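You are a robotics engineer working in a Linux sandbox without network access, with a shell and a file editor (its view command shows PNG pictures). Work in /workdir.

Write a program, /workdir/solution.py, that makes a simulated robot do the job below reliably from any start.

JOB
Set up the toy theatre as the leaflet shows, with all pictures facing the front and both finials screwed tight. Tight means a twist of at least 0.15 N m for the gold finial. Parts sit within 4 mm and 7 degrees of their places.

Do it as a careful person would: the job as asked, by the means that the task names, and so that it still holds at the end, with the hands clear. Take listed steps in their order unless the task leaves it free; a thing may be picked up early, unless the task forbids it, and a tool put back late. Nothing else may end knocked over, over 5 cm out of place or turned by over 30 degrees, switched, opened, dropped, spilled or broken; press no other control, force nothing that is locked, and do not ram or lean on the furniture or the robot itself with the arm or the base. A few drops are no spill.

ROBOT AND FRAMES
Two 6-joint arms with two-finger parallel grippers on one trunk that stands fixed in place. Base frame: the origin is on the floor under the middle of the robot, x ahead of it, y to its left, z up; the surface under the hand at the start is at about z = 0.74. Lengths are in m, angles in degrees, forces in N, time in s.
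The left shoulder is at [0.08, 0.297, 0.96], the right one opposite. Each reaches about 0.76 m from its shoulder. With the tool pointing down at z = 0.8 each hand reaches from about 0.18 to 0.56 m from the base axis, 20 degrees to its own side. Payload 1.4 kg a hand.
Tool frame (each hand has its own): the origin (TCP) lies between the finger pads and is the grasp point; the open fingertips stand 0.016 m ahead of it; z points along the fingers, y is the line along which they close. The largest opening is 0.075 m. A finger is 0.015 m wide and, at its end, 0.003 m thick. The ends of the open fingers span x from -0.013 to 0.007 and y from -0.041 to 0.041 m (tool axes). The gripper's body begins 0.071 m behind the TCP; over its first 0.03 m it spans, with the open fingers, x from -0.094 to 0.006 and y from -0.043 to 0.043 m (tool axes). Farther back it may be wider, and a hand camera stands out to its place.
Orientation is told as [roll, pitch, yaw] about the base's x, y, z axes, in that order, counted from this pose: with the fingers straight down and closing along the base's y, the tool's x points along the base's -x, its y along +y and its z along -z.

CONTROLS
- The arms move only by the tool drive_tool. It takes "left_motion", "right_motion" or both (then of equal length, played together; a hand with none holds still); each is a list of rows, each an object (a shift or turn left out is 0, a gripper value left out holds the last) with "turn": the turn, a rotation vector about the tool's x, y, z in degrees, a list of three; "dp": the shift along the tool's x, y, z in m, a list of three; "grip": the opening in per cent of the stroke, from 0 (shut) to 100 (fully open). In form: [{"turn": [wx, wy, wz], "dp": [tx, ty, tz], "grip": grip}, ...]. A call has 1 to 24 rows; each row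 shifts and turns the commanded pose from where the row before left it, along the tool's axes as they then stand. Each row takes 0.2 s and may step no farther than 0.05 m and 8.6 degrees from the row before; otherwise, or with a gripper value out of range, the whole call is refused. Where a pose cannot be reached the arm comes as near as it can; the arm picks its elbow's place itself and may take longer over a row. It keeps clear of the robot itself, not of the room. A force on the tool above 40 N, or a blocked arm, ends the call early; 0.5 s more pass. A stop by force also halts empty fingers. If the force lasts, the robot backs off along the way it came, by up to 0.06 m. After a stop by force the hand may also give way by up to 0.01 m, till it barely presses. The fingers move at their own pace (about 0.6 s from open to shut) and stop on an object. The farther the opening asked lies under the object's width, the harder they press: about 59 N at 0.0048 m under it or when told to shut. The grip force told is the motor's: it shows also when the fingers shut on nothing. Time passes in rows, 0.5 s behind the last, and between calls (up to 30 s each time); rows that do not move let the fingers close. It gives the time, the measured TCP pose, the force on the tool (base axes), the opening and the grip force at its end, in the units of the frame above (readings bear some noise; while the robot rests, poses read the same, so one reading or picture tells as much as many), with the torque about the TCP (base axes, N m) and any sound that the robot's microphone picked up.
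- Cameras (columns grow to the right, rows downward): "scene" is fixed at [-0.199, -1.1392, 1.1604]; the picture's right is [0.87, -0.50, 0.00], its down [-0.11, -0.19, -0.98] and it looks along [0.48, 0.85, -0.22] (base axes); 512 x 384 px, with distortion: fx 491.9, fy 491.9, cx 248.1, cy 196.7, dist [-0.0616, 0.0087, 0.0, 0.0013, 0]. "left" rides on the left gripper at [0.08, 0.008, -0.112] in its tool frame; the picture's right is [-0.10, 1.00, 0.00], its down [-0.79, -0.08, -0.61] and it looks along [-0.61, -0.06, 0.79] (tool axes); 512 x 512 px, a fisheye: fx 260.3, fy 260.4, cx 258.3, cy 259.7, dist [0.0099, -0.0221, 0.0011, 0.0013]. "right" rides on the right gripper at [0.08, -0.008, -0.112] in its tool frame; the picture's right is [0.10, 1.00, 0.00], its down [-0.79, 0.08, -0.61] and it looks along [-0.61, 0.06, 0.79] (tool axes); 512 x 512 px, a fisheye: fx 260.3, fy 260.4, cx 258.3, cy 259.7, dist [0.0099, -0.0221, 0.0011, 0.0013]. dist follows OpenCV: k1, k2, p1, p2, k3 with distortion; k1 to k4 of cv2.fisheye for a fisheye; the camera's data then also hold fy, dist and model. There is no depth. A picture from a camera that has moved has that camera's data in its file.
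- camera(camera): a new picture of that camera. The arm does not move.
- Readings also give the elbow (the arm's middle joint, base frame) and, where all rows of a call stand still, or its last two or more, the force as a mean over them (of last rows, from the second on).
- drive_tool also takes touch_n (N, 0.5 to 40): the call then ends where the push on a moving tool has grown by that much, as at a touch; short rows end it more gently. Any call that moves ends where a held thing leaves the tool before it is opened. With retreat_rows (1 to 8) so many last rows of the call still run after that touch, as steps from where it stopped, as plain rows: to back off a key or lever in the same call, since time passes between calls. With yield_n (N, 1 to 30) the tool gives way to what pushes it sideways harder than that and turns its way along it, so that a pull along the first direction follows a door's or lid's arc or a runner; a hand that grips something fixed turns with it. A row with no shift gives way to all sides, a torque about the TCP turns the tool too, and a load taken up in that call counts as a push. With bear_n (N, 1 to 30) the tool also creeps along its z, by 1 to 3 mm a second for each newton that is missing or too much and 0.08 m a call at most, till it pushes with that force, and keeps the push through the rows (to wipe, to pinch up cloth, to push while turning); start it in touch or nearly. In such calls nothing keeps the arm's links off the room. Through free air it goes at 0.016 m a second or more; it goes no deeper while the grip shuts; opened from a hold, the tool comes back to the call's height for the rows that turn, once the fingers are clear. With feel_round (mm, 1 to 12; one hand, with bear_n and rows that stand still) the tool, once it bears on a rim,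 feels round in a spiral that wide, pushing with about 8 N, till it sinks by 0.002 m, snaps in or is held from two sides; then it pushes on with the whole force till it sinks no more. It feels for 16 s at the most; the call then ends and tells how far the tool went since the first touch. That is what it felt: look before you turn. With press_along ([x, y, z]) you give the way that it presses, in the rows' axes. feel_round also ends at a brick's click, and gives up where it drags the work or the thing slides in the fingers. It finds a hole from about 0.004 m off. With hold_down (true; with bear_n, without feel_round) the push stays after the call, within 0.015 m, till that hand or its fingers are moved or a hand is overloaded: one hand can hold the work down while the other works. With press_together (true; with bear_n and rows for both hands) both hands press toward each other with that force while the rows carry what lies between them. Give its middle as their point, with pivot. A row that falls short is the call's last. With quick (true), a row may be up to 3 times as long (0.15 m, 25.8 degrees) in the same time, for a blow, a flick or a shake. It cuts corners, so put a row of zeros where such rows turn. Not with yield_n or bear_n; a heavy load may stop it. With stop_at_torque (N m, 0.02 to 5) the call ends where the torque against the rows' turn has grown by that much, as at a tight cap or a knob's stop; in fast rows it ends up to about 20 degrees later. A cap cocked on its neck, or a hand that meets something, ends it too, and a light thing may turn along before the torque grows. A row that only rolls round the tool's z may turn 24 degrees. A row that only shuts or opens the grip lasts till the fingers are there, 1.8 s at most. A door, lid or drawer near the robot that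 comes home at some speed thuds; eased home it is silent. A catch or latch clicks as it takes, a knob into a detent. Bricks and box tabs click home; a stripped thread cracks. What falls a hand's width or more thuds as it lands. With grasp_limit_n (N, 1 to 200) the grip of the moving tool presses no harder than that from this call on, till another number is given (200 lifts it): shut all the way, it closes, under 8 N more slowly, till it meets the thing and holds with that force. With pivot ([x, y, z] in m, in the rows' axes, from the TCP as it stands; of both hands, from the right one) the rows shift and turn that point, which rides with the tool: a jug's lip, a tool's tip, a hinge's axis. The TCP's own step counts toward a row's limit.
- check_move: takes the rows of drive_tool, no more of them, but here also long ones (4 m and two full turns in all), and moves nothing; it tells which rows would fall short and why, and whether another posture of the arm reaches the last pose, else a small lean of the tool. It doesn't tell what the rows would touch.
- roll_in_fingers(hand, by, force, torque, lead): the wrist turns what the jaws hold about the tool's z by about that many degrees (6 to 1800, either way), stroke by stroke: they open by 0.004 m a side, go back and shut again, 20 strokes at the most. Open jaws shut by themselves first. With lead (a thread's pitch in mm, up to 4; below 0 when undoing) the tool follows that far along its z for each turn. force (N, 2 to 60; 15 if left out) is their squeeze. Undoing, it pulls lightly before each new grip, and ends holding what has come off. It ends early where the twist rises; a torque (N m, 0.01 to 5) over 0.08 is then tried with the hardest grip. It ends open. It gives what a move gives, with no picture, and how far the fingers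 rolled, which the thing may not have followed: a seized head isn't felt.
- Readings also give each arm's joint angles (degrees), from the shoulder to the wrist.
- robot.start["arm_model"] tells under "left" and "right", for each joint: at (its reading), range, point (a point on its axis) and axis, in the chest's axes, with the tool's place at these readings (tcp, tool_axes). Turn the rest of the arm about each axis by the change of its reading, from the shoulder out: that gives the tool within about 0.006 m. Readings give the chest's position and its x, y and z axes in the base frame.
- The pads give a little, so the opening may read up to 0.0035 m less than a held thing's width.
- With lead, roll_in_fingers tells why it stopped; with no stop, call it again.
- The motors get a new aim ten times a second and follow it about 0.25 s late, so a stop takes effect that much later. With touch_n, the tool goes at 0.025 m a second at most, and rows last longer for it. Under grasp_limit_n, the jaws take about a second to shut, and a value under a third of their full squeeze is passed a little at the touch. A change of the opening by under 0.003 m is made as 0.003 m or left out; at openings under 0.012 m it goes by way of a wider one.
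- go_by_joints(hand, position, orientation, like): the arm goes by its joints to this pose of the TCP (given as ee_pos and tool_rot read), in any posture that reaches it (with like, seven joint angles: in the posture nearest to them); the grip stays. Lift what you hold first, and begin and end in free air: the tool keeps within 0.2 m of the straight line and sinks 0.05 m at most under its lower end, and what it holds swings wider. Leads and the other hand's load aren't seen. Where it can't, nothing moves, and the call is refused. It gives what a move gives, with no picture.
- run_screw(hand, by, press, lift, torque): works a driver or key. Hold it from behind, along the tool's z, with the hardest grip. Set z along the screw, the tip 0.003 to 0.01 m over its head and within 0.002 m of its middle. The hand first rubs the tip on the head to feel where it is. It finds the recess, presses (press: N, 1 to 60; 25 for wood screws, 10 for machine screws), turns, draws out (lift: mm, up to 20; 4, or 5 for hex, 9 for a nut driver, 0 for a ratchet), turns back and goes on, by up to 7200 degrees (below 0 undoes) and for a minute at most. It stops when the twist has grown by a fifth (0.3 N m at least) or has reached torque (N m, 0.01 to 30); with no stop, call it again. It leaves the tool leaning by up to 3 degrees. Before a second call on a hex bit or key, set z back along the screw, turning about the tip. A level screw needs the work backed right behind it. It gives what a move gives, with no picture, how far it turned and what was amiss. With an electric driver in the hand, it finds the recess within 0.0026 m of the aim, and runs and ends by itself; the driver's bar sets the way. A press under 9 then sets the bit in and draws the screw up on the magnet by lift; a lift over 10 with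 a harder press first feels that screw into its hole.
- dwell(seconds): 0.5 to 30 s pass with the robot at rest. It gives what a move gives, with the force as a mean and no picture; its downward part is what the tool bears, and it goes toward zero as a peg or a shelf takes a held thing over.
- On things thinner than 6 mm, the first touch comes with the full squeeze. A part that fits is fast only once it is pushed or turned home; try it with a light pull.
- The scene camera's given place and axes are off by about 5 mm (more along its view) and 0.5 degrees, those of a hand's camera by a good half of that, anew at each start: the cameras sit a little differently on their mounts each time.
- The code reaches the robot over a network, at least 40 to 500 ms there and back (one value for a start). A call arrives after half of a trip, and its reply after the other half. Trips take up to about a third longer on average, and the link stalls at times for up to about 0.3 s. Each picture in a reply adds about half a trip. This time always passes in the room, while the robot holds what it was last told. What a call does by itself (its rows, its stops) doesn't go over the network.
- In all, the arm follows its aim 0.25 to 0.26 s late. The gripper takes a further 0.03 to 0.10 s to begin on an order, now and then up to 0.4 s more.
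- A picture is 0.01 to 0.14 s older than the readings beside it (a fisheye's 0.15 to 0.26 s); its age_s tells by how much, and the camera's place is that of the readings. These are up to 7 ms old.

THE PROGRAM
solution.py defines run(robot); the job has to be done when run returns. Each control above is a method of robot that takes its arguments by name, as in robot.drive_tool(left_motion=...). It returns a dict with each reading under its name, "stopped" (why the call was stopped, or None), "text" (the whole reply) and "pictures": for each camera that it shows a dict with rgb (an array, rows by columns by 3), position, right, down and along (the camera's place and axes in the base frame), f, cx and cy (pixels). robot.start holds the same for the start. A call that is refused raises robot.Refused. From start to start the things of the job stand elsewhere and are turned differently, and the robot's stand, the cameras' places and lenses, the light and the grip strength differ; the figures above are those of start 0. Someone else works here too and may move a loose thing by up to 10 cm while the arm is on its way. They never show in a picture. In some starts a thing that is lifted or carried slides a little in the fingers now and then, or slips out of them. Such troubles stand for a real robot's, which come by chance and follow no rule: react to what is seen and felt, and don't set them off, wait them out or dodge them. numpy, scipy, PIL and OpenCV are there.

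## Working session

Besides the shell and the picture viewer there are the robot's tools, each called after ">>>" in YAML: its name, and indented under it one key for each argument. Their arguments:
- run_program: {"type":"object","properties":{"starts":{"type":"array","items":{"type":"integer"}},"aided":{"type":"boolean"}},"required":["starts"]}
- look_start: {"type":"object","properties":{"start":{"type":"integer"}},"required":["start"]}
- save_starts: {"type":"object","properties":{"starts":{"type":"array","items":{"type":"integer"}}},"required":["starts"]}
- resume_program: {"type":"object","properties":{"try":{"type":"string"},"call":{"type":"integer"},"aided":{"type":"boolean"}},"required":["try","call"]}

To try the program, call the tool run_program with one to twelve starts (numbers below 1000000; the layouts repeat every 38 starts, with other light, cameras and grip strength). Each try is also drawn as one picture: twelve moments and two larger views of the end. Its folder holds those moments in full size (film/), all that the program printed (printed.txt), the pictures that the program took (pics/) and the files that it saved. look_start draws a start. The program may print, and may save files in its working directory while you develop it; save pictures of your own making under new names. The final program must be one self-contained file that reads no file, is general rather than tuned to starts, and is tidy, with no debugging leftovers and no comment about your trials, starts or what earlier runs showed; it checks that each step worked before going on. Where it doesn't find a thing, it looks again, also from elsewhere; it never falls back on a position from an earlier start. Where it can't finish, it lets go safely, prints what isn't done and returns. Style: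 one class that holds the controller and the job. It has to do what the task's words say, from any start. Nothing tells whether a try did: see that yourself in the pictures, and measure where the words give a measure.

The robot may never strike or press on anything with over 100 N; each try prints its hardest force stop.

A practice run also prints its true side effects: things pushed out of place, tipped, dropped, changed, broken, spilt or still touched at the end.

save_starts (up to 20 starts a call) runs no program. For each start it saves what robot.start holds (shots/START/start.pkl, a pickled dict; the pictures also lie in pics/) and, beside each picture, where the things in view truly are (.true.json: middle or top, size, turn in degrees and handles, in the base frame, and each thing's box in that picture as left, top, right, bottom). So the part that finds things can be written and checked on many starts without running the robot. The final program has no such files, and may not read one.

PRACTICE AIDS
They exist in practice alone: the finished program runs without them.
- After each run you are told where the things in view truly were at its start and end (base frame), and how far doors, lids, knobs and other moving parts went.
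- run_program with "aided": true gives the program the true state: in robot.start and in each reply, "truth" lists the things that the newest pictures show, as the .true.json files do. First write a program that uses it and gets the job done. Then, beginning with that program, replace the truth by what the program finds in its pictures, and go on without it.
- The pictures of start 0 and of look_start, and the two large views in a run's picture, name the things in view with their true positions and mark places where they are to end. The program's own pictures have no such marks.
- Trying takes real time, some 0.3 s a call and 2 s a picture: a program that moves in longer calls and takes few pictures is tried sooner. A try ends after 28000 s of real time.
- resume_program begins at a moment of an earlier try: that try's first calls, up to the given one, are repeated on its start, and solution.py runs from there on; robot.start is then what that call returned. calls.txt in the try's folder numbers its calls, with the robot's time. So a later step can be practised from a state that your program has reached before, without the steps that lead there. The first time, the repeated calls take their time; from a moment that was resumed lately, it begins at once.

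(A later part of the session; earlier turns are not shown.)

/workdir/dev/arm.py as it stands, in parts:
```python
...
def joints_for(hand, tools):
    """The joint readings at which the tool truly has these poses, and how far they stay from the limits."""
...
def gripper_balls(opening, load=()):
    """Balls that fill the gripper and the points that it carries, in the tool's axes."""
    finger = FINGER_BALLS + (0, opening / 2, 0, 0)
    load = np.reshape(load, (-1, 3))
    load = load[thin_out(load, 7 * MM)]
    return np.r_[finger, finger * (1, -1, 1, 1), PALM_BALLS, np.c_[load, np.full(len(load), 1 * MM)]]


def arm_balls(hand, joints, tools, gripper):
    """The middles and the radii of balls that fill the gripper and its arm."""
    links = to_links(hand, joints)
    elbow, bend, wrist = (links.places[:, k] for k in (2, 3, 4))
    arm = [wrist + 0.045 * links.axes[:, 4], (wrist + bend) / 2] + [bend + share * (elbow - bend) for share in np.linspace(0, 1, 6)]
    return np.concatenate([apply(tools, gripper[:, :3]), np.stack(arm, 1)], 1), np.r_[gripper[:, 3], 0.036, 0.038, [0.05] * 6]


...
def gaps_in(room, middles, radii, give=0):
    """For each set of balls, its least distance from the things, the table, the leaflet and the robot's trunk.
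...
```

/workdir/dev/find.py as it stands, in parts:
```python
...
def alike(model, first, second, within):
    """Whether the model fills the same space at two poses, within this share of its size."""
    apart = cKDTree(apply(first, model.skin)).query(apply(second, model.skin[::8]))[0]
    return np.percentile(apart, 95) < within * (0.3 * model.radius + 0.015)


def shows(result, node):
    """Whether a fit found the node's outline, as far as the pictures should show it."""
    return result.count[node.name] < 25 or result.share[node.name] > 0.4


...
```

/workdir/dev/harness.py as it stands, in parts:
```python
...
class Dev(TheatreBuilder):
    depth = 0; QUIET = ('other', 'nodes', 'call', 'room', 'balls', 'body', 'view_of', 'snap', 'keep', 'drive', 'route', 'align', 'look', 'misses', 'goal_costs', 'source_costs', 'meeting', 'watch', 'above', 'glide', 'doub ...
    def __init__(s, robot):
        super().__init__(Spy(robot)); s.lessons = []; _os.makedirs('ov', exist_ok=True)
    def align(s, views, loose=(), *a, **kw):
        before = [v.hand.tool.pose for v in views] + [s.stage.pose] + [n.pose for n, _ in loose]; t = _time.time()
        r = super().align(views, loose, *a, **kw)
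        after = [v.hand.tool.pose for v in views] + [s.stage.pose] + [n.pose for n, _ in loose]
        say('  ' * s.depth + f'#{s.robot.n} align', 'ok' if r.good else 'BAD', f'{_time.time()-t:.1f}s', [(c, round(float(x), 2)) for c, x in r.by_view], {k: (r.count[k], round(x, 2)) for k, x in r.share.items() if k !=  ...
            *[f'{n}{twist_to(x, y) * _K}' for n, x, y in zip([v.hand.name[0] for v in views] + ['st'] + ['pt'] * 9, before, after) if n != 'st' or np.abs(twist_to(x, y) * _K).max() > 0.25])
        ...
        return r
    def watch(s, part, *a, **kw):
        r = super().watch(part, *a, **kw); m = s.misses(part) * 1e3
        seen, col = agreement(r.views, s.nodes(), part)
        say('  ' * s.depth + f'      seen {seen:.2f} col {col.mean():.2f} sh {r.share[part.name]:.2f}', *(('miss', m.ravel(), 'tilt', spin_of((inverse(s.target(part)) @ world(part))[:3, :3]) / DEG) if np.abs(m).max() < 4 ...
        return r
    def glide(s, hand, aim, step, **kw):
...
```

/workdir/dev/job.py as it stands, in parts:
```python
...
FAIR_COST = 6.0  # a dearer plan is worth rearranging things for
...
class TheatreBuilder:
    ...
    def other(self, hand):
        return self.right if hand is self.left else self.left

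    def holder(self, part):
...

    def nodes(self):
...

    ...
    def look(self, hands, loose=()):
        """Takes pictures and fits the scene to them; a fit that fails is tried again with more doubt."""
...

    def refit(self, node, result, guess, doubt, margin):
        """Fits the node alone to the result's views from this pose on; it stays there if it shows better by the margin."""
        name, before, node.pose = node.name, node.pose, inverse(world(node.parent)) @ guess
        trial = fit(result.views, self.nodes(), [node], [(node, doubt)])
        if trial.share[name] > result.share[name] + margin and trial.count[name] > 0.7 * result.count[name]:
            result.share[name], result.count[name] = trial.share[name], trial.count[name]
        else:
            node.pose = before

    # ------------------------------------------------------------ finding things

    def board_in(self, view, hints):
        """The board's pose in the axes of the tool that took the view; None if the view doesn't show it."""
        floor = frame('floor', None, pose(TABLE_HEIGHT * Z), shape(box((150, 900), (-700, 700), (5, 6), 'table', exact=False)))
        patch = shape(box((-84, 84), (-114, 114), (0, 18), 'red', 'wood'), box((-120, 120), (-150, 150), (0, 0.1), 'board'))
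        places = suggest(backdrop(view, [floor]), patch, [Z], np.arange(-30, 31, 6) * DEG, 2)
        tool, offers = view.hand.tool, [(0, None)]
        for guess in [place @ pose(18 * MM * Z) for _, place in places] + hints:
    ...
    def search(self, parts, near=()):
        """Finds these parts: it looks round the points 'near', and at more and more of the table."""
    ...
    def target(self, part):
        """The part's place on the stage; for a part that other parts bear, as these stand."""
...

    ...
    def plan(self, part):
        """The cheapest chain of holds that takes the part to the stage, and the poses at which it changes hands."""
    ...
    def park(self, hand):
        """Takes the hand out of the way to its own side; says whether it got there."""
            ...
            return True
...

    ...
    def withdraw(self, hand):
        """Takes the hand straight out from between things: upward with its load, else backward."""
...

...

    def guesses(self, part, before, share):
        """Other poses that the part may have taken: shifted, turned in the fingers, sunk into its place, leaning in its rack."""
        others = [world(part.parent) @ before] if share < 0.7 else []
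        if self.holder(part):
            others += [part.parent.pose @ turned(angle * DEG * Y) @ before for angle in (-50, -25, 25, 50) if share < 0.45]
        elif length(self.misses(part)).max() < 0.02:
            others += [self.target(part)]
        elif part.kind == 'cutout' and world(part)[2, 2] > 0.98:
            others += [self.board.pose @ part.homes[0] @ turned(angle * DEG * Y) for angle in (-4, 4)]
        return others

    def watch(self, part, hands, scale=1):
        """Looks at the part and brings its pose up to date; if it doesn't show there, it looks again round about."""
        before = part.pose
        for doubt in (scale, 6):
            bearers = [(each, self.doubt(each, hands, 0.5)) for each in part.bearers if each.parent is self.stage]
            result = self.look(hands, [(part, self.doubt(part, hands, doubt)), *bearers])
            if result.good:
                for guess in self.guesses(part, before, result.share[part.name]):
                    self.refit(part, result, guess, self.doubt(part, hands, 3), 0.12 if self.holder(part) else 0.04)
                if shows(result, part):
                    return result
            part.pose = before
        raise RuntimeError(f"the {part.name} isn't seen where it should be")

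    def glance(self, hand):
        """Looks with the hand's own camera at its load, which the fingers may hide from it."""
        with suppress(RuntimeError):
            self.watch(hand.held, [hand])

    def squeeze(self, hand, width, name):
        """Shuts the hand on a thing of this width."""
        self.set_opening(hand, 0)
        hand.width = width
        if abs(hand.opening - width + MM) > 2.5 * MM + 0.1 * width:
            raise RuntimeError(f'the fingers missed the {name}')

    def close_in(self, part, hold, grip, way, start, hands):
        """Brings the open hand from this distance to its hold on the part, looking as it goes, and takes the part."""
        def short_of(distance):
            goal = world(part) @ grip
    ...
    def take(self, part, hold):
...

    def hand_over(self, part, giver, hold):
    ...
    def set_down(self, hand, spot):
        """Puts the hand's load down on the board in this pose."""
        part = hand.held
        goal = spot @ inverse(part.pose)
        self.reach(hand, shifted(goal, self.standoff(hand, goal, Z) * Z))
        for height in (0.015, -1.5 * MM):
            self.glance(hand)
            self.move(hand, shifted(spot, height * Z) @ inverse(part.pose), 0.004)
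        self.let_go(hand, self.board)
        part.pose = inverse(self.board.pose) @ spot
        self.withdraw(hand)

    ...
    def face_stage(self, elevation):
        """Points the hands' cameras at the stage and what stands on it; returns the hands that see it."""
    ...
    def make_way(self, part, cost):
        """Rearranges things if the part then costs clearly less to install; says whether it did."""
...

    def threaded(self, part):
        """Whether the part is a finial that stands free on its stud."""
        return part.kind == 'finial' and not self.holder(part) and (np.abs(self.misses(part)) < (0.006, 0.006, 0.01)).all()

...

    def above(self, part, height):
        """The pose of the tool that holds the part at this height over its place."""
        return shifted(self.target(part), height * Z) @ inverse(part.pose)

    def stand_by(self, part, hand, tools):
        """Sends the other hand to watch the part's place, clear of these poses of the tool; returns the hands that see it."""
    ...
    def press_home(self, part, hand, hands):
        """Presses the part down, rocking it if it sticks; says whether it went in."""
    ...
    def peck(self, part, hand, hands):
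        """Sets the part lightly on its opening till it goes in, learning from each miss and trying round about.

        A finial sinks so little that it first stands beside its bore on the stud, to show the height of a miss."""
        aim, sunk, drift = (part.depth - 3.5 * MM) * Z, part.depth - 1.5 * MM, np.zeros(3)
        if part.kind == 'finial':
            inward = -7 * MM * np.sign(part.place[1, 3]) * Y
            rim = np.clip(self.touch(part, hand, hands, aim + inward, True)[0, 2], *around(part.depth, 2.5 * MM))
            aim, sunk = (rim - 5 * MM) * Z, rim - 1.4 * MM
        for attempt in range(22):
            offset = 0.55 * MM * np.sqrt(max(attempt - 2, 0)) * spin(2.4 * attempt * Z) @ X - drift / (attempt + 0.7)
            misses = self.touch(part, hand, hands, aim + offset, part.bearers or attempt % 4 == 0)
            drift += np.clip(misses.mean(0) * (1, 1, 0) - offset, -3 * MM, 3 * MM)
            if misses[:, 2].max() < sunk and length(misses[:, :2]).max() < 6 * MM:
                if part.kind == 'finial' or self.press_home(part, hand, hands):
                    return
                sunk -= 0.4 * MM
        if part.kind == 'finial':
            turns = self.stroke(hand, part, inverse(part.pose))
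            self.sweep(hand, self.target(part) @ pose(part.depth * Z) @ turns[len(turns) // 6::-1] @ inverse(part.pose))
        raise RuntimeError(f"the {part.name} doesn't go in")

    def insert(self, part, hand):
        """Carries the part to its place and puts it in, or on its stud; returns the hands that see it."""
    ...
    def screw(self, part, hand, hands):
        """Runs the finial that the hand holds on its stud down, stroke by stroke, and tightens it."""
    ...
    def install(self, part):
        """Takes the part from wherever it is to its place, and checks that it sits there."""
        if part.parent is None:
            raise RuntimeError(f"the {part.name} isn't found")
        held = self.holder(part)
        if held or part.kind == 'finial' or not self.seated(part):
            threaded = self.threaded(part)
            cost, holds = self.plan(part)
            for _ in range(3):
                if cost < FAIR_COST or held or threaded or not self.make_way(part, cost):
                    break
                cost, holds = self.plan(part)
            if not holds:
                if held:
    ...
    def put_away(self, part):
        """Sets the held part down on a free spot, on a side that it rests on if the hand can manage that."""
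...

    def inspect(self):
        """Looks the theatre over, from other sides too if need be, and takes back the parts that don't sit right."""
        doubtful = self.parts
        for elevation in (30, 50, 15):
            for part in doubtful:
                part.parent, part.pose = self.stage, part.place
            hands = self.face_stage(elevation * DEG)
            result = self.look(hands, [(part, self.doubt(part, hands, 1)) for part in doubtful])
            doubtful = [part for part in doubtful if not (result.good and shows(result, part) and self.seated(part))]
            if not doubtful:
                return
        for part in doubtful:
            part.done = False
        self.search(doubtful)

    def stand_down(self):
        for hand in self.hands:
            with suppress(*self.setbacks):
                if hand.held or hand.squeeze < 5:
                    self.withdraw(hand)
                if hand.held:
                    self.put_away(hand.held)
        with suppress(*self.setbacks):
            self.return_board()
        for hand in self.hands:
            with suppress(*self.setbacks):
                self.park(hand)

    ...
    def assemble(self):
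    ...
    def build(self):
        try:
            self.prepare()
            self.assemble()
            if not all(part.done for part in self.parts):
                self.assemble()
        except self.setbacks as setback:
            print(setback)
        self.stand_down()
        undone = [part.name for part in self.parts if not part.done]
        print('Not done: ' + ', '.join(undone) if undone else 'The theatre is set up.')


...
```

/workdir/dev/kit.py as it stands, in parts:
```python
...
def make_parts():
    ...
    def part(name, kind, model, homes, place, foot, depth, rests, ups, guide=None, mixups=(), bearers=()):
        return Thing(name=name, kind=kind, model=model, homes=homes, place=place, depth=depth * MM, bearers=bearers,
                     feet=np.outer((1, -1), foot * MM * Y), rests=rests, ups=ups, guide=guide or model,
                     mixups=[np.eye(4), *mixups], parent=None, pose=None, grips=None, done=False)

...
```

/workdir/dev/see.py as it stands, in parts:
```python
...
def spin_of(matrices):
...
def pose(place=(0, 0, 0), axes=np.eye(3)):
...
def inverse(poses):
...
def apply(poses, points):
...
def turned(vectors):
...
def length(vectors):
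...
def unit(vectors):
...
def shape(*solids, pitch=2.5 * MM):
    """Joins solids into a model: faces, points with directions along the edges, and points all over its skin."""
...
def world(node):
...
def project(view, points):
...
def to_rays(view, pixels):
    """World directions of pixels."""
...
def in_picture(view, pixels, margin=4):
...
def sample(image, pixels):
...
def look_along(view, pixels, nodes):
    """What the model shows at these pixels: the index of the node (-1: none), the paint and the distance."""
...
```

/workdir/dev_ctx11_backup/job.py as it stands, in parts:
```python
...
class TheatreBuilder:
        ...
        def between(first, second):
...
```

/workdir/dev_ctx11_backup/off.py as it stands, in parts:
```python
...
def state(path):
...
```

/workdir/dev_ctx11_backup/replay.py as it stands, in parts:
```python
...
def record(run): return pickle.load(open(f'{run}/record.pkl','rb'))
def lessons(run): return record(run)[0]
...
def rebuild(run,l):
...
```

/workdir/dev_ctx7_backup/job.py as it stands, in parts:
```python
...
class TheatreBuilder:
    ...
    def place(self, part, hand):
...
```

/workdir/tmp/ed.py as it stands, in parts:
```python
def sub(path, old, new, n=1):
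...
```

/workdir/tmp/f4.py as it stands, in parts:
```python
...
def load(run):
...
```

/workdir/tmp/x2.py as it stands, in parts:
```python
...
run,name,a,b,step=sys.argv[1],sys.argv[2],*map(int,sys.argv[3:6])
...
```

```bash
cd /workdir && cp -r dev dev_ctx12_backup
cat tmp/ed.py; cat > tmp/e12.py <<'EOF'
from ed import *
between('job', '    def guesses(self', '    def squeeze(self', '''    def guesses(self, part, before, share):
        """Other poses that the part may have taken: shifted, turned in the fingers, sunk into its place, tipped there,
        leaning in its rack."""
        others = [world(part.parent) @ before] if share < 0.7 else []
        if self.holder(part):
            others += [part.parent.pose @ turned(angle * DEG * Y) @ before for angle in (-50, -25, 25, 50) if share < 0.45]
        elif length(self.misses(part)).max() < 0.02:
            tips = pose(part.feet) @ turned(np.outer((-6, 6), X) * DEG) @ pose(-part.feet)
            others += [self.target(part), *self.target(part) @ tips][:3 if part.kind == 'cutout' else 1]
        elif part.kind == 'cutout' and world(part)[2, 2] > 0.98:
            others += [self.board.pose @ part.homes[0] @ turned(angle * DEG * Y) for angle in (-4, 4)]
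        return others

    def confirm(self, part, before, hands, result):
        """Tries whether the result's views show the part better in another pose; says whether they then show it."""
        if result.good:
            for guess in self.guesses(part, before, result.share[part.name]):
                self.refit(part, result, guess, self.doubt(part, hands, 3), 0.12 if self.holder(part) else 0.04)
            for guess in world(part) @ part.mixups[1:] if result.share[part.name] < 0.7 else ():
                self.refit(part, result, guess, self.doubt(part, hands, 2), 0.18)
        return result.good and shows(result, part, 0.52 if part.kind in ('post', 'arch') else 0.4)

    def glance(self, part, hands, scale=1):
        """Looks at the part and brings its pose up to date, looking again round about if need be; says whether it shows."""
        before = part.pose
        for doubt in (scale, 6):
            bearers = [(each, self.doubt(each, hands, 0.5)) for each in part.bearers if each.parent is self.stage]
            result = self.look(hands, [(part, self.doubt(part, hands, doubt)), *bearers])
            if self.confirm(part, before, hands, result):
                if not alike(part.model, before, part.pose, 0.35):
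                    raise RuntimeError(f'the {part.name} has moved')
                return True
            part.pose = before
        return False

    def watch(self, part, hands, scale=1):
        if not self.glance(part, hands, scale):
            raise RuntimeError(f"the {part.name} isn't seen where it should be")

''')
sub('job', 'self.glance(hand)', 'self.glance(part, [hand])', 2)
sub('find', '''def shows(result, node):''', '''def shows(result, node, share=0.4):''')
sub('find', '''result.share[node.name] > 0.4''', '''result.share[node.name] > share''')
sub('kit', 'mixups=[np.eye(4), *mixups]', 'mixups=np.array([np.eye(4), *mixups])')
between('job', '    def threaded(self', '    def above(self', '''    def slant(self, part):
        """How far the part is turned from its place."""
        miss = inverse(self.target(part)) @ world(part)
        return np.arccos(min(1, miss[2, 2])) if part.kind == 'finial' else length(spin_of(miss[:3, :3]))

    def engaged(self, part):
        """Whether the part stands free in its opening or on its stud."""
        near = (np.abs(self.misses(part)) < (0.006, 0.006, 0.01)).all()
        return near and self.slant(part) < 20 * DEG and not self.holder(part)

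    def seated(self, part):
        misses = self.misses(part)
        return np.abs(misses[:, 2]).max() < 3.5 * MM and length(misses[:, :2]).max() < 4 * MM and self.slant(part) < 6 * DEG

    def leans(self, part):
        """Whether the part is a cutout that has tipped in the play of its slot."""
        middle = part.model.middle
        return part.kind == 'cutout' and length(apply(world(part), middle) - apply(self.target(part), middle)) > 3 * MM

''')
between('job', '''        if held or part.kind == 'finial' or not self.seated(part):''', '''            if part.kind == 'finial':
                self.screw(''', '''        if held or part.kind == 'finial' or not self.seated(part) or self.leans(part):
            engaged = self.engaged(part)
            cost, holds = self.plan(part)
            for _ in range(3):
                if cost < FAIR_COST or held or engaged and holds or not self.make_way(part, cost):
                    break
                cost, holds = self.plan(part)
            if not holds:
                if held:
                    self.put_away(part)
                raise RuntimeError(f'no hand can take the {part.name} to its place')
            hand = holds[-1].hand
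            if not held:
                self.take(part, holds[0])
            if not engaged or len(holds) > 1:
                if not held:
                    self.withdraw(holds[0].hand)
                for giver, taker in zip(holds, holds[1:]):
                    self.hand_over(part, giver.hand, taker)
                hands = self.insert(part, hand)
            elif part.kind == 'finial':
                self.park(self.other(hand))
                hands = [hand]
            else:
                hands = self.stand_by(part, hand, hand.tool.pose[None])
                self.watch(part, hands)
                self.press_home(part, hand, hands)
''')
between('job', '    def inspect(self', '    def stand_down(self', '''    def inspect(self):
        """Looks the theatre over, from other sides too if need be, and takes back the parts that don't sit right."""
        doubtful = self.parts
        for elevation in (30, 50, 15):
            for part in doubtful:
                part.parent, part.pose = self.stage, part.place
            hands = self.face_stage(elevation * DEG)
            result = self.look(hands, [(part, self.doubt(part, hands, 1)) for part in doubtful])
            unseen = [part for part in doubtful if not self.confirm(part, part.place, hands, result)]
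            doubtful = [part for part in doubtful if part in unseen or not self.seated(part) or self.leans(part)]
            if not doubtful:
                return
        for part in doubtful:
            part.done = False
        if unseen:
            self.search(unseen)

''')
sub('job', '''            self.assemble()
            if not all(part.done for part in self.parts):
                self.assemble()
''', '''            for _ in range(4):
                if not all(part.done for part in self.parts):
                    self.assemble()
''')
sub('harness', "'threaded', ", "'slant', 'leans', ")
sub('harness', "'glance', ", "")
sub('harness', '''    def watch(s, part, *a, **kw):
        r = super().watch(part, *a, **kw); m = s.misses(part) * 1e3''', '''    def confirm(s, part, before, hands, r):
        ok = super().confirm(part, before, hands, r); m = s.misses(part) * 1e3''')
sub('harness', '''        say('  ' * s.depth + f'      seen {seen:.2f}''', '''        say('  ' * s.depth + f'      {part.name[:3]} {"" if ok else "NOT "}seen {seen:.2f}''')
sub('harness', '''/ DEG) if np.abs(m).max() < 45 else ()))
        return r''', '''/ DEG) if np.abs(m).max() < 45 else ()))
        return ok''')
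sub('harness', "'watch', ", "'watch', 'glance', ")
EOF
PYTHONPATH=tmp python tmp/e12.py && grep -n "in unseen\|in scattered\|each in self\.\(scattered\)" dev/job.py; python - <<'EOF'
from types import SimpleNamespace as T
import numpy as np
a=T(name='a',pose=np.eye(4)); b=T(name='b',pose=np.eye(4))
print(a in [b,a], b in [a])
EOF
```

```text
def sub(path, old, new, n=1):
    path='/workdir/dev/'+path+'.py' if '.' not in path else path
    s=open(path).read(); assert s.count(old)==n,(path,old,s.count(old)); open(path,'w').write(s.replace(old,new))
def between(path, a, b, new):
    path='/workdir/dev/'+path+'.py'; s=open(path).read(); i=s.index(a); j=s.index(b,i); open(path,'w').write(s[:i]+new+s[j:])
1005:                         and (each is part or each.parent is None or each in self.scattered())], near)
1047:            doubtful = [part for part in doubtful if part in unseen or not self.seated(part) or self.leans(part)]
True False
```

```bash
cd /workdir && cat > tmp/e13.py <<'EOF'
from ed import *
between('job', '    def refit(self', '    # ------------------------------------------------------------ finding', '''    def refit(self, node, result, guess, doubt, margin, least=0.0):
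        """Fits the node alone to the result's views from this pose on.

        It stays there if the share of its outline that is found grows by the margin, and to the least share at least."""
        name, before, node.pose = node.name, node.pose, inverse(world(node.parent)) @ guess
        trial = fit(result.views, self.nodes(), [node], [(node, doubt)])
        if trial.share[name] > max(least, result.share[name] + margin) and trial.count[name] > max(25, 0.7 * result.count[name]):
            result.share[name], result.count[name] = trial.share[name], trial.count[name]
        else:
            node.pose = before

''')
sub('job', "self.doubt(part, hands, 2), 0.18)", "self.doubt(part, hands, 2), 0.18, 0.62)")
EOF
PYTHONPATH=tmp python tmp/e13.py; grep -n 'checkpoint\|!!\|locate\|plan left post\|shel\|swing\|pull' runs/036_start125/log.txt | cut -c1-200 | head -50; cat tmp/w6.py; cat tmp/w7.py
```

```text
32:  #11 locate 4 views 322s left post [ 160.5 -208.7  -14.6] right post [  64.5 -357.9   -7.9] arch [ -25.1 -170.5   10.7] right finial [ -92.3 -270.6   -3.9] left finial [-102.2 -210.9   -3.9]
34:== checkpoint 11 step t=27.8
36:  #11 plan left post inf 7s
37:  #11 > shelve left post
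38:    #11 > shelf left post
39:    #11 < shelf -> [inf,None,None] 15.3s 
40:  #11 < shelve -> False 15.3s 
41:  #11 > swing_board inf <function TheatreBuilder.clear_stage.<locals>.<lambda> at 0x7f30c49a5a80>
42:    #11 > shelf left post
43:    #11 < shelf -> [inf,None,None] 15.3s 
44:    #11 > shelf left post
45:    #11 < shelf -> [inf,None,None] 14.3s 
46:    #11 > shelf left post
47:    #11 < shelf -> [inf,None,None] 15.4s 
48:    #11 > shelf left post
49:    #11 < shelf -> [inf,None,None] 12.9s 
50:    #11 > shelf left post
51:    #11 < shelf -> [inf,None,None] 11.3s 
52:    #11 > shelf left post
53:    #11 < shelf -> [inf,None,None] 10.4s 
54:  #11 < swing_board -> False 80.8s 
57:== checkpoint 11 flower bank t=27.8
106:== checkpoint 40 creature t=92.6
154:== checkpoint 68 pine tree t=138.7
217:== checkpoint 108 oak tree t=191.3
273:== checkpoint 142 tower t=241.6
329:== checkpoint 176 mountain t=287.8
381:== checkpoint 206 night sky t=331.8
432:#235 plan left post inf 2s
434:== checkpoint 235 right post t=369.9
500:== checkpoint 280 left post t=449.7
502:  #280 plan left post inf 4s
504:    #280 > shelve left post inf
505:      #280 > shelf left post
506:      #280 < shelf -> [inf,None,None] 7.9s 
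507:    #280 < shelve -> False 7.9s 
508:    #280 plan left post inf 3s
509:    #280 plan left post inf 2s
510:    #280 plan left post inf 2s
511:    #280 > swing_board inf <function TheatreBuilder.make_way.<locals>.<lambda> at 0x7f30c470ad40>
512:      #280 plan left post inf 5s
513:      #280 plan left post inf 4s
514:      #280 plan left post inf 4s
515:      #280 plan left post inf 3s
516:      #280 plan left post inf 3s
517:      #280 plan left post inf 2s
518:    #280 < swing_board -> False 21.0s 
520:#280 !! install: no hand can take the left post to its place
521:== checkpoint 280 RECOVER t=449.7
556:  #293 locate 5 views 85s left post [ 160.1 -209.   -15.2] arch [ -25.1 -170.2   10.6] right finial [ -92.  -269.8   -3.6] left finial [-101.8 -210.1   -3.7]
import sys; sys.path.insert(0,'/workdir/dev')
from off import *
import __main__; __main__.Thing=Thing
d=state(sys.argv[1]); p=d.P['left post']; print(p.parent.name, d.board.pose[:3,3])
for H in d.hands:
  for pull in (0,0.06,0.11):
    with supposing((d.board,None,d.swung(H,pull))):
        out=[]
        for h in d.hands:
            c,a=d.source_costs(h,p,p.grips)
            for w in np.unique(p.grips.widths):
                s=np.flatnonzero((p.grips.widths==w)&np.isfinite(c))
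                if len(s): k=s[c[s].argmin()]; out+=[f'{h.name[0]}{round(w*1e3)} n{len(s)} c{c[k]:.1f} s{a[k][0]*1e3:.1f}']
        t=time.time(); c,G,spot=d.shelf(p); print(H.name,pull,out,'shelf %.1f'%c,G and (G.hand.name,G.width,G.slack),f'{time.time()-t:.0f}s',flush=True)
import sys; sys.path.insert(0,'/workdir/dev')
from off import *
import __main__; __main__.Thing=Thing
d=state(sys.argv[1]); p=d.P['left post']; g=p.grips
print('post axes',world(p)[:3,:3].round(2).tolist())
d.board.pose=d.swung(d.right,0.11); room=d.room([p]); it=cKDTree(apply(world(p),p.model.skin))
for h in d.hands:
  for w,slack in ((9.6,3.5),(9.6,5),(6,3.5),(16,2)):
    T=world(p)@g.poses; s=np.flatnonzero((np.abs(g.widths-w*MM)<1e-5)&(T[:,2,2]<-0.4)&(np.abs(T[:,2,1])<0.3))
    for k in s:
        out=way_out(T[k]); st=np.array([shifted(T[k],x) for x in (0,0.016*out,0.04*out,0.025*Z)]); J,sp=joints_for(h,st)
        if sp.min()<0: continue
        m,r=arm_balls(h,J,st,gripper_balls((w+2*slack)*MM)); G=gaps_in(room,m,r,4*MM)
        if G.min()>0.5*MM: print(h.name[0],w,slack,'at',(g.middles[k]*1e3),'z',T[k][:3,2].round(2).tolist(),'x',T[k][1,0].round(1),'spare %.0f'%(sp.min()/DEG),'gaps',G*1e3,'part',(it.query(m[:3])[0]-r).min(1)*1e3)
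```

>>> look_start:
  start: 125

```text
time: 0.0
left_ee_pos: [0.3431, 0.1978, 0.965]
left_tool_rot: [0.1, -0.3, 0.1]
left_wrist_force: [1.0, 0.5, -0.4]
left_ft_torque: [0.01, 0.04, -0.02]
left_width: 0.0752
left_grip_force: 0.0
left_joint angles: [17.5, 15.3, 0.0, 90.6, 73.9, 90.2, 17.5]
left_elbow: [0.1448, 0.2729, 1.215]
right_ee_pos: [0.2686, -0.0545, 0.9658]
right_tool_rot: [0.3, -0.5, 0.2]
right_wrist_force: [-1.0, 0.3, -0.5]
right_ft_torque: [0.04, 0.03, 0.01]
right_width: 0.0752
right_grip_force: 0.2
right_joint angles: [44.2, 17.1, 0.0, 87.9, 74.4, 90.1, 44.0]
right_elbow: [0.1299, -0.2319, 1.2122]
chest position: [0.0001, 0.0, 0.9598]
chest axes: [[1.0, 0.0, 0.0], [0.0, 1.0, 0.0], [0.0, 0.0, 1.0]]
pictures: runs/037_start125/pics/000_scene.png, runs/037_start125/pics/000_right.png, runs/037_start125/pics/000_left.png
```

View /workdir/runs/037_start125/pics/000_right.png

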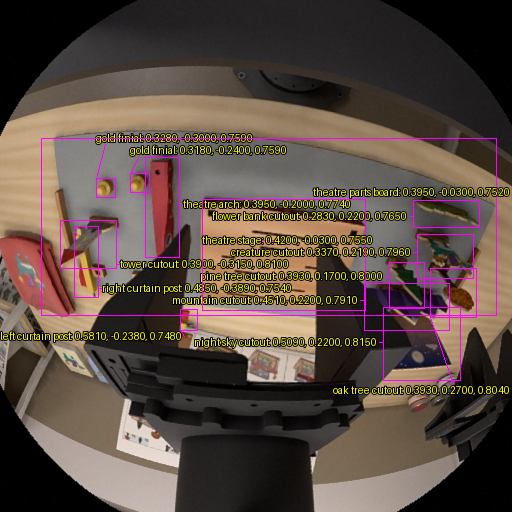

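View /workdir/runs/037_start125/pics/000_scene.png

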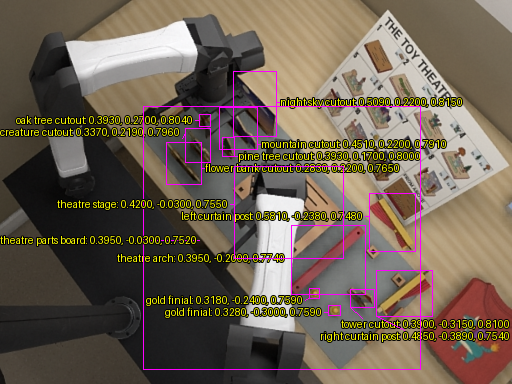

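```bash
cd /workdir && cat > tmp/x5.py <<'EOF'
import sys; sys.path.insert(0,'/workdir/dev')
from off import *
import __main__; __main__.Thing=Thing
d=state(sys.argv[1]); p=d.P['left post']; g=p.grips
B=inverse(d.board.pose)@world(p); print('axes',B[:3,:3].round(2).tolist(),'peg',B[:3,3]*1e3,'stud',apply(B,165*MM*Z)*1e3,'board',d.board.pose[:3,3]*1e3)
room=d.room([p]); h=d.right
T=world(p)@g.poses; J,sp=joints_for(h,T)
for w in np.unique(g.widths):
    s=np.flatnonzero((g.widths==w)&(sp>2*DEG)&(T[:,2,2]<0.3))
    if not len(s): print(w,'unreachable'); continue
    m,r=arm_balls(h,J[s],T[s],gripper_balls(w+0.006))
    x,y,z=np.moveaxis(apply(inverse(room.table),m),-1,0)
    leaf=(np.maximum.reduce([0.175+0.25*z-x,np.abs(y)-0.31,z-0.26])-r).min(1)
    G=gaps_in(room,m,r,4*MM); th=(room.things.query(m)[0]-r).min(1); fl=(z+0.024+4*MM*(r<4*MM)-r).min(1)
    k=np.argsort(-np.minimum(th,fl))[:3]
    print(f'{w*1e3:.1f}',len(s),'best',G.max()*1e3,[(round(leaf[i]*1e3,1),round(th[i]*1e3,1),round(fl[i]*1e3,1),T[s[i],:3,2].round(2).tolist(),(g.middles[s[i]]*1e3).round().tolist(),round(sp[s[i]]/DEG)) for i in k])
EOF
python tmp/x5.py 036_start125/state_011.pkl | sed 's/np.float64//g'; grep -i -A8 '"leaflet\|instruction' shots/11/pics/000_scene.true.json | head -5; python -c "
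import json
for t in json.load(open('/workdir/shots/11/pics/000_scene.true.json'))['things']: print({k:v for k,v in t.items() if k!='box'})" | cut -c1-200
```

```text
axes [[0.04, 0.98, 0.19], [-0.0, -0.19, 0.98], [1.0, -0.03, -0.01]] peg [ 157.7 -292.1  -14.6] stud [ 188.4 -130.   -15.5] board [415.5 -26.7 764. ]
6.0 36 best -21.020814844940276 [((-37.8), (47.3), (6.9), [0.22, -0.05, -0.97], [0.0, 0.0, 156.0], 8), ((-37.8), (47.3), (6.9), [0.22, -0.05, -0.97], [0.0, 0.0, 156.0], 8), ((-25.8), (45.7), (5.9), [0.26, 0.21, -0.94], [0.0, 0.0, 156.0], 26)]
9.6 10 best -4.00760278859129 [((-16.1), (21.2), (10.0), [-0.04, 0.0, -1.0], [0.0, 0.0, 4.0], 15), ((-23.1), (21.5), (8.9), [-0.08, -0.25, -0.96], [0.0, 0.0, 4.0], 10), ((-4.0), (9.5), (8.7), [0.01, 0.26, -0.97], [0.0, 0.0, 4.0], 17)]
16.0 68 best -7.558766340539603 [((-19.4), (22.4), (12.3), [-0.04, 0.0, -1.0], [2.0, 0.0, 24.0], 14), ((-35.7), (22.6), (12.3), [-0.04, 0.0, -1.0], [2.0, 0.0, 24.0], 4), ((-24.3), (27.1), (12.2), [-0.04, 0.0, -1.0], [2.0, 0.0, 50.0], 12)]
23.0 26 best -16.731576985796927 [((-22.8), (21.5), (10.1), [-0.04, 0.0, -1.0], [0.0, -4.0, 58.0], 13), ((-30.5), (21.5), (9.1), [0.01, 0.26, -0.97], [0.0, -4.0, 58.0], 11), ((-30.0), (21.8), (9.0), [-0.08, -0.25, -0.96], [0.0, -4.0, 58.0], 4)]
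27.5 34 best -8.362322657990873 [((-14.5), (11.4), (10.3), [-0.04, 0.0, -1.0], [0.0, -6.0, 26.0], 17), ((-30.9), (11.5), (10.3), [-0.04, 0.0, -1.0], [0.0, -6.0, 26.0], 7), ((-22.3), (11.3), (9.2), [0.01, 0.26, -0.97], [0.0, -6.0, 26.0], 15)]
40.6 16 best -28.253229070166295 [((-32.0), (18.2), (9.7), [-0.04, 0.0, -1.0], [0.0, -12.0, 133.0], 8), ((-40.7), (18.2), (8.7), [0.01, 0.26, -0.97], [0.0, -12.0, 133.0], 4), ((-29.6), (17.3), (8.4), [0.01, 0.26, -0.97], [0.0, -12.0, 133.0], 13)]
{'name': 'flower bank cutout', 'centre': [0.283, 0.22, 0.765], 'size': [0.14, 0.004, 0.037], 'yaw': -90.0, 'tilt': 0, 'foot_top_z': [0.746, 0.783]}
{'name': 'creature cutout', 'centre': [0.337, 0.219, 0.796], 'size': [0.093, 0.004, 0.099], 'yaw': -90.0, 'tilt': 0, 'foot_top_z': [0.746, 0.846]}
{'name': 'oak tree cutout', 'centre': [0.393, 0.27, 0.804], 'size': [0.069, 0.004, 0.115], 'yaw': -90.0, 'tilt': 0, 'foot_top_z': [0.746, 0.861]}
{'name': 'pine tree cutout', 'centre': [0.393, 0.17, 0.8], 'size': [0.045, 0.004, 0.107], 'yaw': -90.0, 'tilt': 0, 'foot_top_z': [0.746, 0.853]}
{'name': 'tower cutout', 'centre': [0.39, -0.315, 0.81], 'size': [0.054, 0.004, 0.127], 'yaw': -90.0, 'tilt': 0, 'foot_top_z': [0.746, 0.873]}
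{'name': 'mountain cutout', 'centre': [0.451, 0.22, 0.791], 'size': [0.18, 0.004, 0.09], 'yaw': -90.0, 'tilt': 0, 'foot_top_z': [0.746, 0.836]}
{'name': 'night sky cutout', 'centre': [0.509, 0.22, 0.815], 'size': [0.184, 0.004, 0.138], 'yaw': -90.0, 'tilt': 0, 'foot_top_z': [0.746, 0.884]}
{'name': 'left curtain post', 'centre': [0.581, -0.238, 0.748], 'size': [0.042, 0.016, 0.165], 'yaw': 170.0, 'tilt': 90, 'foot_top_z': [0.74, 0.756]}
{'name': 'right curtain post', 'centre': [0.485, -0.389, 0.754], 'size': [0.042, 0.016, 0.165], 'yaw': 85.0, 'tilt': 90, 'foot_top_z': [0.746, 0.762]}
{'name': 'theatre arch', 'centre': [0.395, -0.2, 0.774], 'size': [0.228, 0.024, 0.049], 'yaw': -180.0, 'tilt': 0, 'foot_top_z': [0.75, 0.799]}
{'name': 'gold finial', 'centre': [0.318, -0.24, 0.759], 'size': [0.024, 0.024, 0.026], 'yaw': 111.0, 'tilt': 0, 'foot_top_z': [0.746, 0.772]}
{'name': 'gold finial', 'centre': [0.328, -0.3, 0.759], 'size': [0.024, 0.024, 0.026], 'yaw': 93.0, 'tilt': 0, 'foot_top_z': [0.746, 0.772]}
{'name': 'theatre parts board', 'centre': [0.395, -0.03, 0.752], 'size': [0.76, 0.3, 0.024], 'yaw': -90.0, 'tilt': 0, 'foot_top_z': [0.74, 0.764]}
{'name': 'theatre stage', 'centre': [0.42, -0.03, 0.755], 'size': [0.228, 0.168, 0.018], 'yaw': -90.0, 'tilt': 0, 'foot_top_z': [0.746, 0.764]}
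{'name': 'folded red t-shirt', 'centre': [0.55, -0.564, 0.771], 'size': [0.189, 0.229, 0.021], 'yaw': -89.0, 'tilt': 0, 'foot_top_z': [0.761, 0.782]}
{'name': 'folded red t-shirt', 'centre': [0.56, -0.56, 0.75], 'size': [0.189, 0.229, 0.021], 'yaw': -91.0, 'tilt': 0, 'foot_top_z': [0.738, 0.762]}
```

```bash
cd /workdir && cat > tmp/x6.py <<'EOF'
"""draw a grid on given planes into recorded pictures"""
import sys; sys.path.insert(0,'/workdir/dev')
from replay import *
import __main__; __main__.Thing=Thing
run=sys.argv[1]; tiles=[]
for n in map(int,sys.argv[2:]):
    l=[l for l in lessons(run) if l['n']==n][-1]; v,nodes=rebuild(run,l)
    im=cv2.resize(v.rgb.clip(0,255).astype(np.uint8)[...,::-1],None,fx=1.5,fy=1.5).copy(); B=l['poses']['table']
    for x in (175,200,225,250):
        P=project(v,apply(B,np.c_[np.full(41,x),np.linspace(-400,400,41),np.full(41,-24)]*MM))*1.5
        for k,p in enumerate(P): cv2.circle(im,tuple(int(a) for a in p),2 if k%5==0 else 1,(0,255,0) if x==200 else (255,0,255),-1)
    cv2.putText(im,str(n),(5,20),0,0.6,(0,255,255),2); tiles.append(im)
cv2.imwrite('tmp/c.jpg',np.hstack(tiles))
EOF
python - <<'EOF'
import sys; sys.path.insert(0,'/workdir/dev')
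from replay import *
import __main__; __main__.Thing=Thing
for l in lessons('runs/036_start125')[:8]: print(l['n'],l['hand'],(inverse(l['poses']['table'])@l['tool']@l['eye'])[:3,3].round(2))
EOF
python tmp/x6.py runs/036_start125 5 11
```

```text
3 right [-0.02 -0.12  0.24]
6 right [ 0.09 -0.35  0.28]
9 left [-0.21 -0.02  0.25]
11 left [0.07 0.11 0.26]
14 left [-0.12  0.3   0.17]
16 left [-0.12  0.31  0.15]
18 left [-0.13  0.31  0.13]
23 left [-0.04  0.06  0.18]Traceback (most recent call last):
  File "/workdir/tmp/x6.py", line 7, in <module>
    l=[l for l in lessons(run) if l['n']==n][-1]; v,nodes=rebuild(run,l)
      ~~~~~~~~~~~~~~~~~~~~~~~~~~~~~~~~~~~~~~^^^^
IndexError: list index out of range
```

```bash
cd /workdir && python tmp/x6.py runs/036_start125 6 9
```

```text
(no output)
```

View /workdir/tmp/c.jpg

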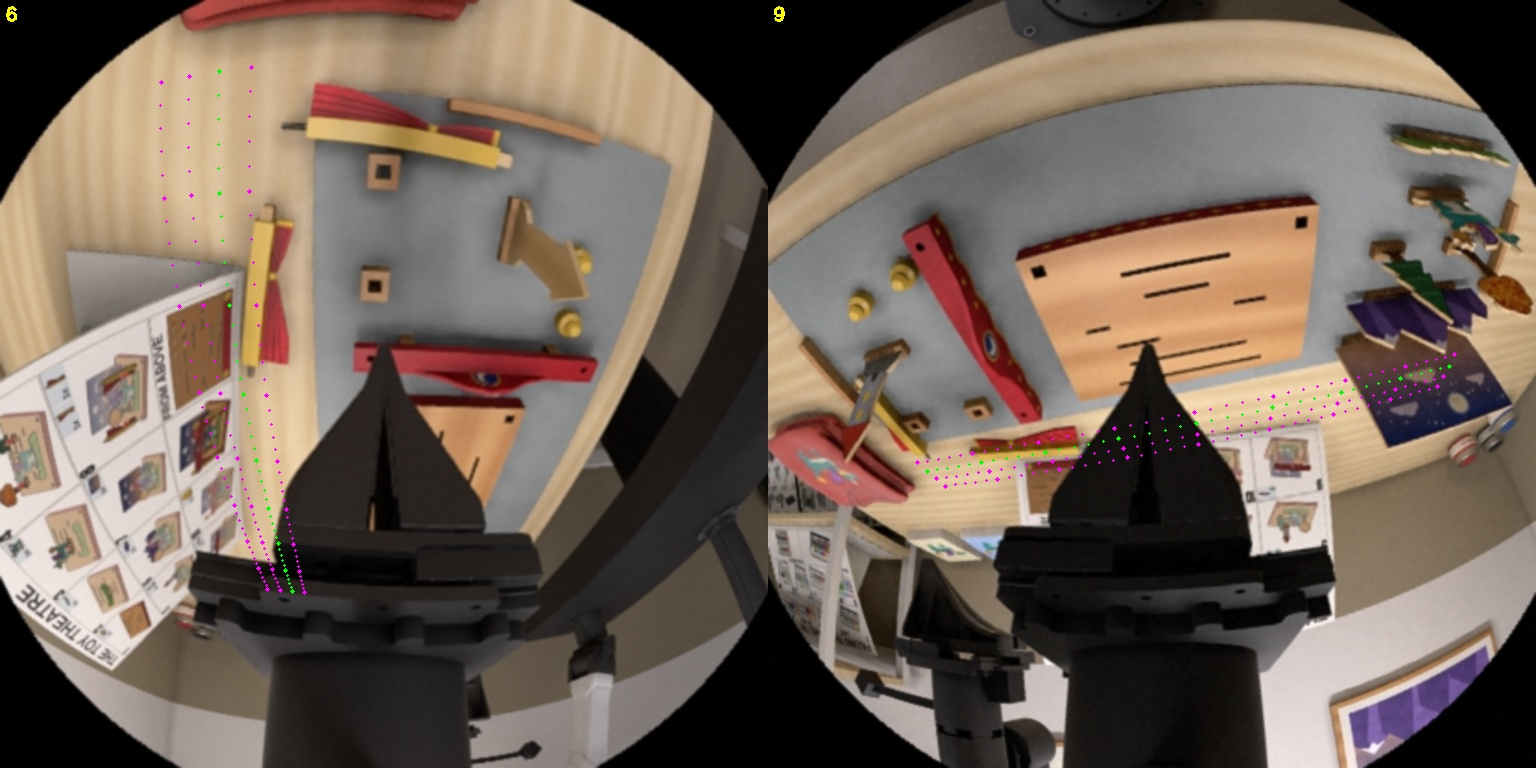

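```bash
cd /workdir && cat > tmp/x7.py <<'EOF'
"""rectified top views of the table behind the board"""
import sys; sys.path.insert(0,'/workdir/dev')
from replay import *
import __main__; __main__.Thing=Thing
tiles=[]
for run in sys.argv[1:]:
    G=np.mgrid[330:110:-1.25,340:-340:-1.25,-24:-23].reshape(3,176,-1).transpose(1,2,0)*MM
    acc=np.zeros(G.shape); best=np.full(G.shape[:2],-9.)
    L=lessons(run)
    for l in L[:6]+L[6:120:8]:
        if not l['good'] or l['n']<1: continue
        try: v,nodes=rebuild(run,l)
        except Exception: continue
        W=apply(l['poses']['table'],G.reshape(-1,3)); px=project(v,W); eye=world(v.eye)[:3,3]
        dep=look_along(v,px[::4],nodes)[2].repeat(4)[:len(px)]; dist=length(W-eye)
        q=np.where(in_picture(v,px)&(dep>dist-0.01),(eye[2]-W[:,2])/dist**2,-9).reshape(G.shape[:2])
        q=ndimage.minimum_filter(q,9); c=sample(v.rgb,px.reshape(*G.shape[:2],2)); m=q>best; acc[m]=c[m]; best[m]=q[m]
    im=acc.clip(0,255).astype(np.uint8)[...,::-1].copy()
    for x in (175,200,250):
        for y in range(-300,301,25): cv2.circle(im,(int((340-y)/1.25),int((330-x)/1.25)),2 if y%100==0 else 1,(0,255,0) if x==200 else (255,0,255),-1)
    cv2.putText(im,'L%d'%(int(run.split('start')[1])%38),(5,170),0,0.6,(0,255,255),2); tiles.append(im); record.cache_clear()
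while len(tiles)%3: tiles.append(0*tiles[0])
cv2.imwrite('tmp/c.jpg',np.vstack([np.hstack(tiles[k:k+3]) for k in range(0,len(tiles),3)]))
EOF
time python tmp/x7.py runs/036_* runs/035_start{81,95,112}
```

```text
real	0m23.172s
user	0m41.274s
sys	0m0.749s
```

View /workdir/tmp/c.jpg

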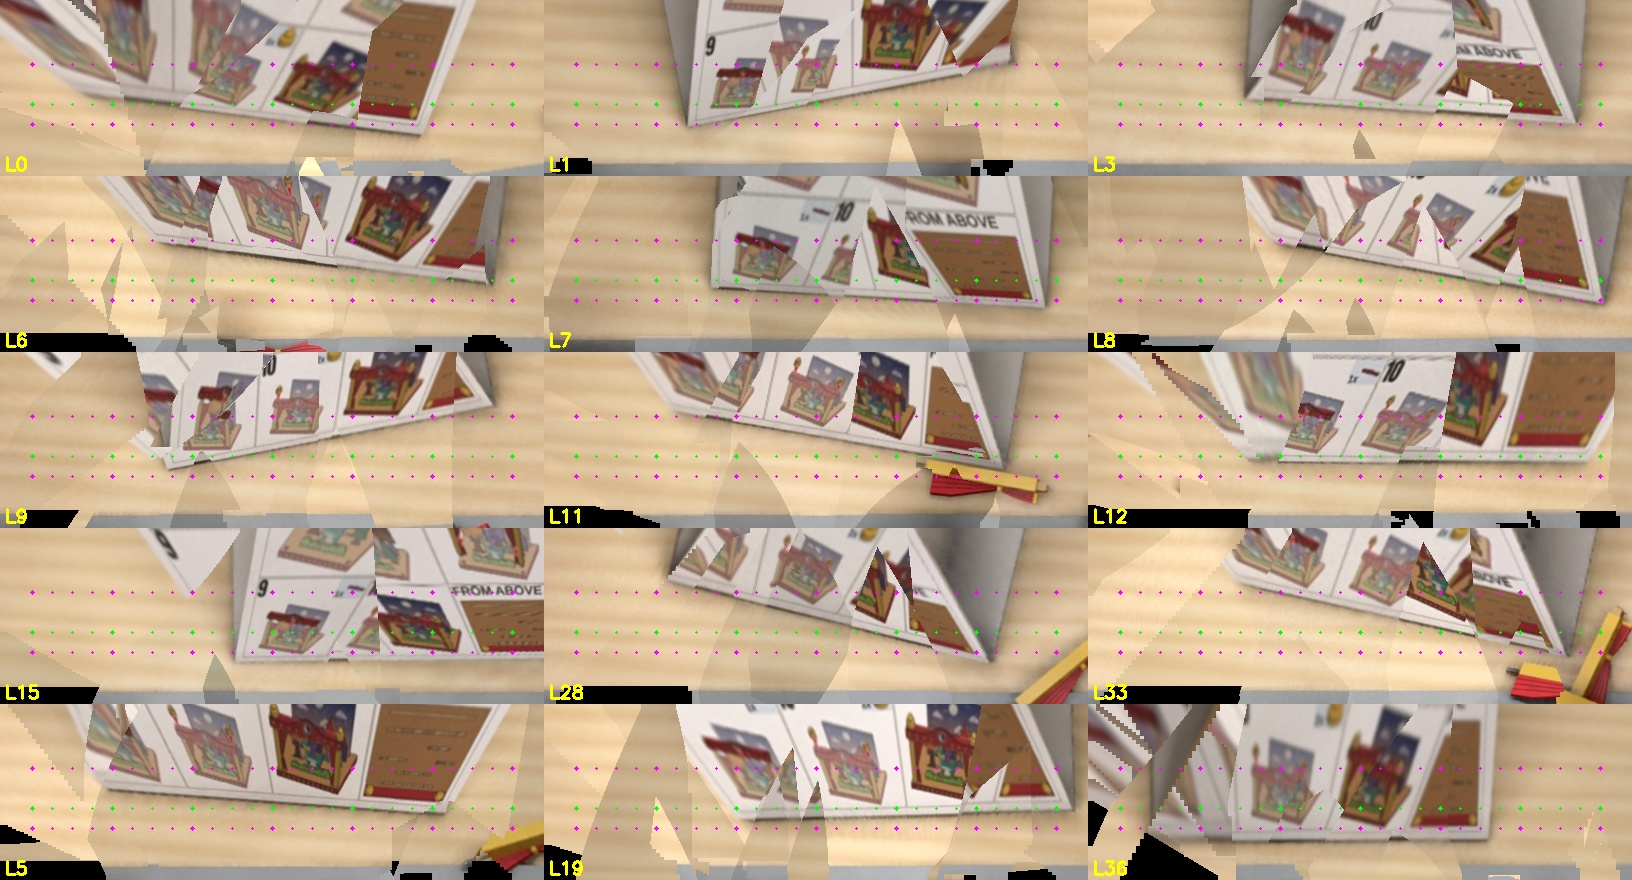

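```bash
cd /workdir && cat > tmp/x8.py <<'EOF'
import sys; sys.path.insert(0,'/workdir/dev')
from replay import *
import __main__; __main__.Thing=Thing
run='runs/036_start125'
V={}
for n in (6,9):
    l=[l for l in lessons(run) if l['n']==n][-1]; V[n]=rebuild(run,l)[0]; B=l['poses']['table']
def ray(n,px): v=V[n]; return apply(inverse(B),world(v.eye)[:3,3]), inverse(B)[:3,:3]@to_rays(v,np.array(px)/1.5)
def onplane(n,px):
    o,r=ray(n,px); return o+r*(-0.024-o[2])/r[2]
a=onplane(6,(242,272)); b=onplane(9,(1317-768,428)); print('foot',a*1e3,b*1e3,length(a-b)); print('base back',onplane(6,(67,252))*1e3)
u=unit(b-a); back=np.cross(u,Z)
for n,px,c in ((6,(115,667),b),(6,(0,380),a),(6,(120,322),a),(9,(1333-768,622),b)):
    o,r=ray(n,px); p=o+r*((c-o)@u)/(r@u); q=p-c; print(n,px,'back',q@back*1e3,'up',q[2]*1e3,'lean',np.degrees(np.arctan2(q@back,q[2])),length(q))
EOF
python tmp/x8.py
```

```text
foot [ 185.42487073 -231.55276142  -24.        ] [277.69525557 178.10120469 -24.        ] 0.4199168916188377
base back [ 371.98559102 -264.51014082  -24.        ]
6 (115, 667) back 119.18112446495462 up 256.75606737220033 lean 24.89980283274203 0.28306857572192035
6 (0, 380) back 100.81476432451053 up 184.39181404080318 lean 28.667283795728586 0.21015222528232516
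6 (120, 322) back 54.694990219568524 up 108.29089444101237 lean 26.797185474239033 0.12131965947020881
9 (565, 622) back 129.42531963138893 up 269.5080216674325 lean 25.651625805512303 0.29897405757834616
```

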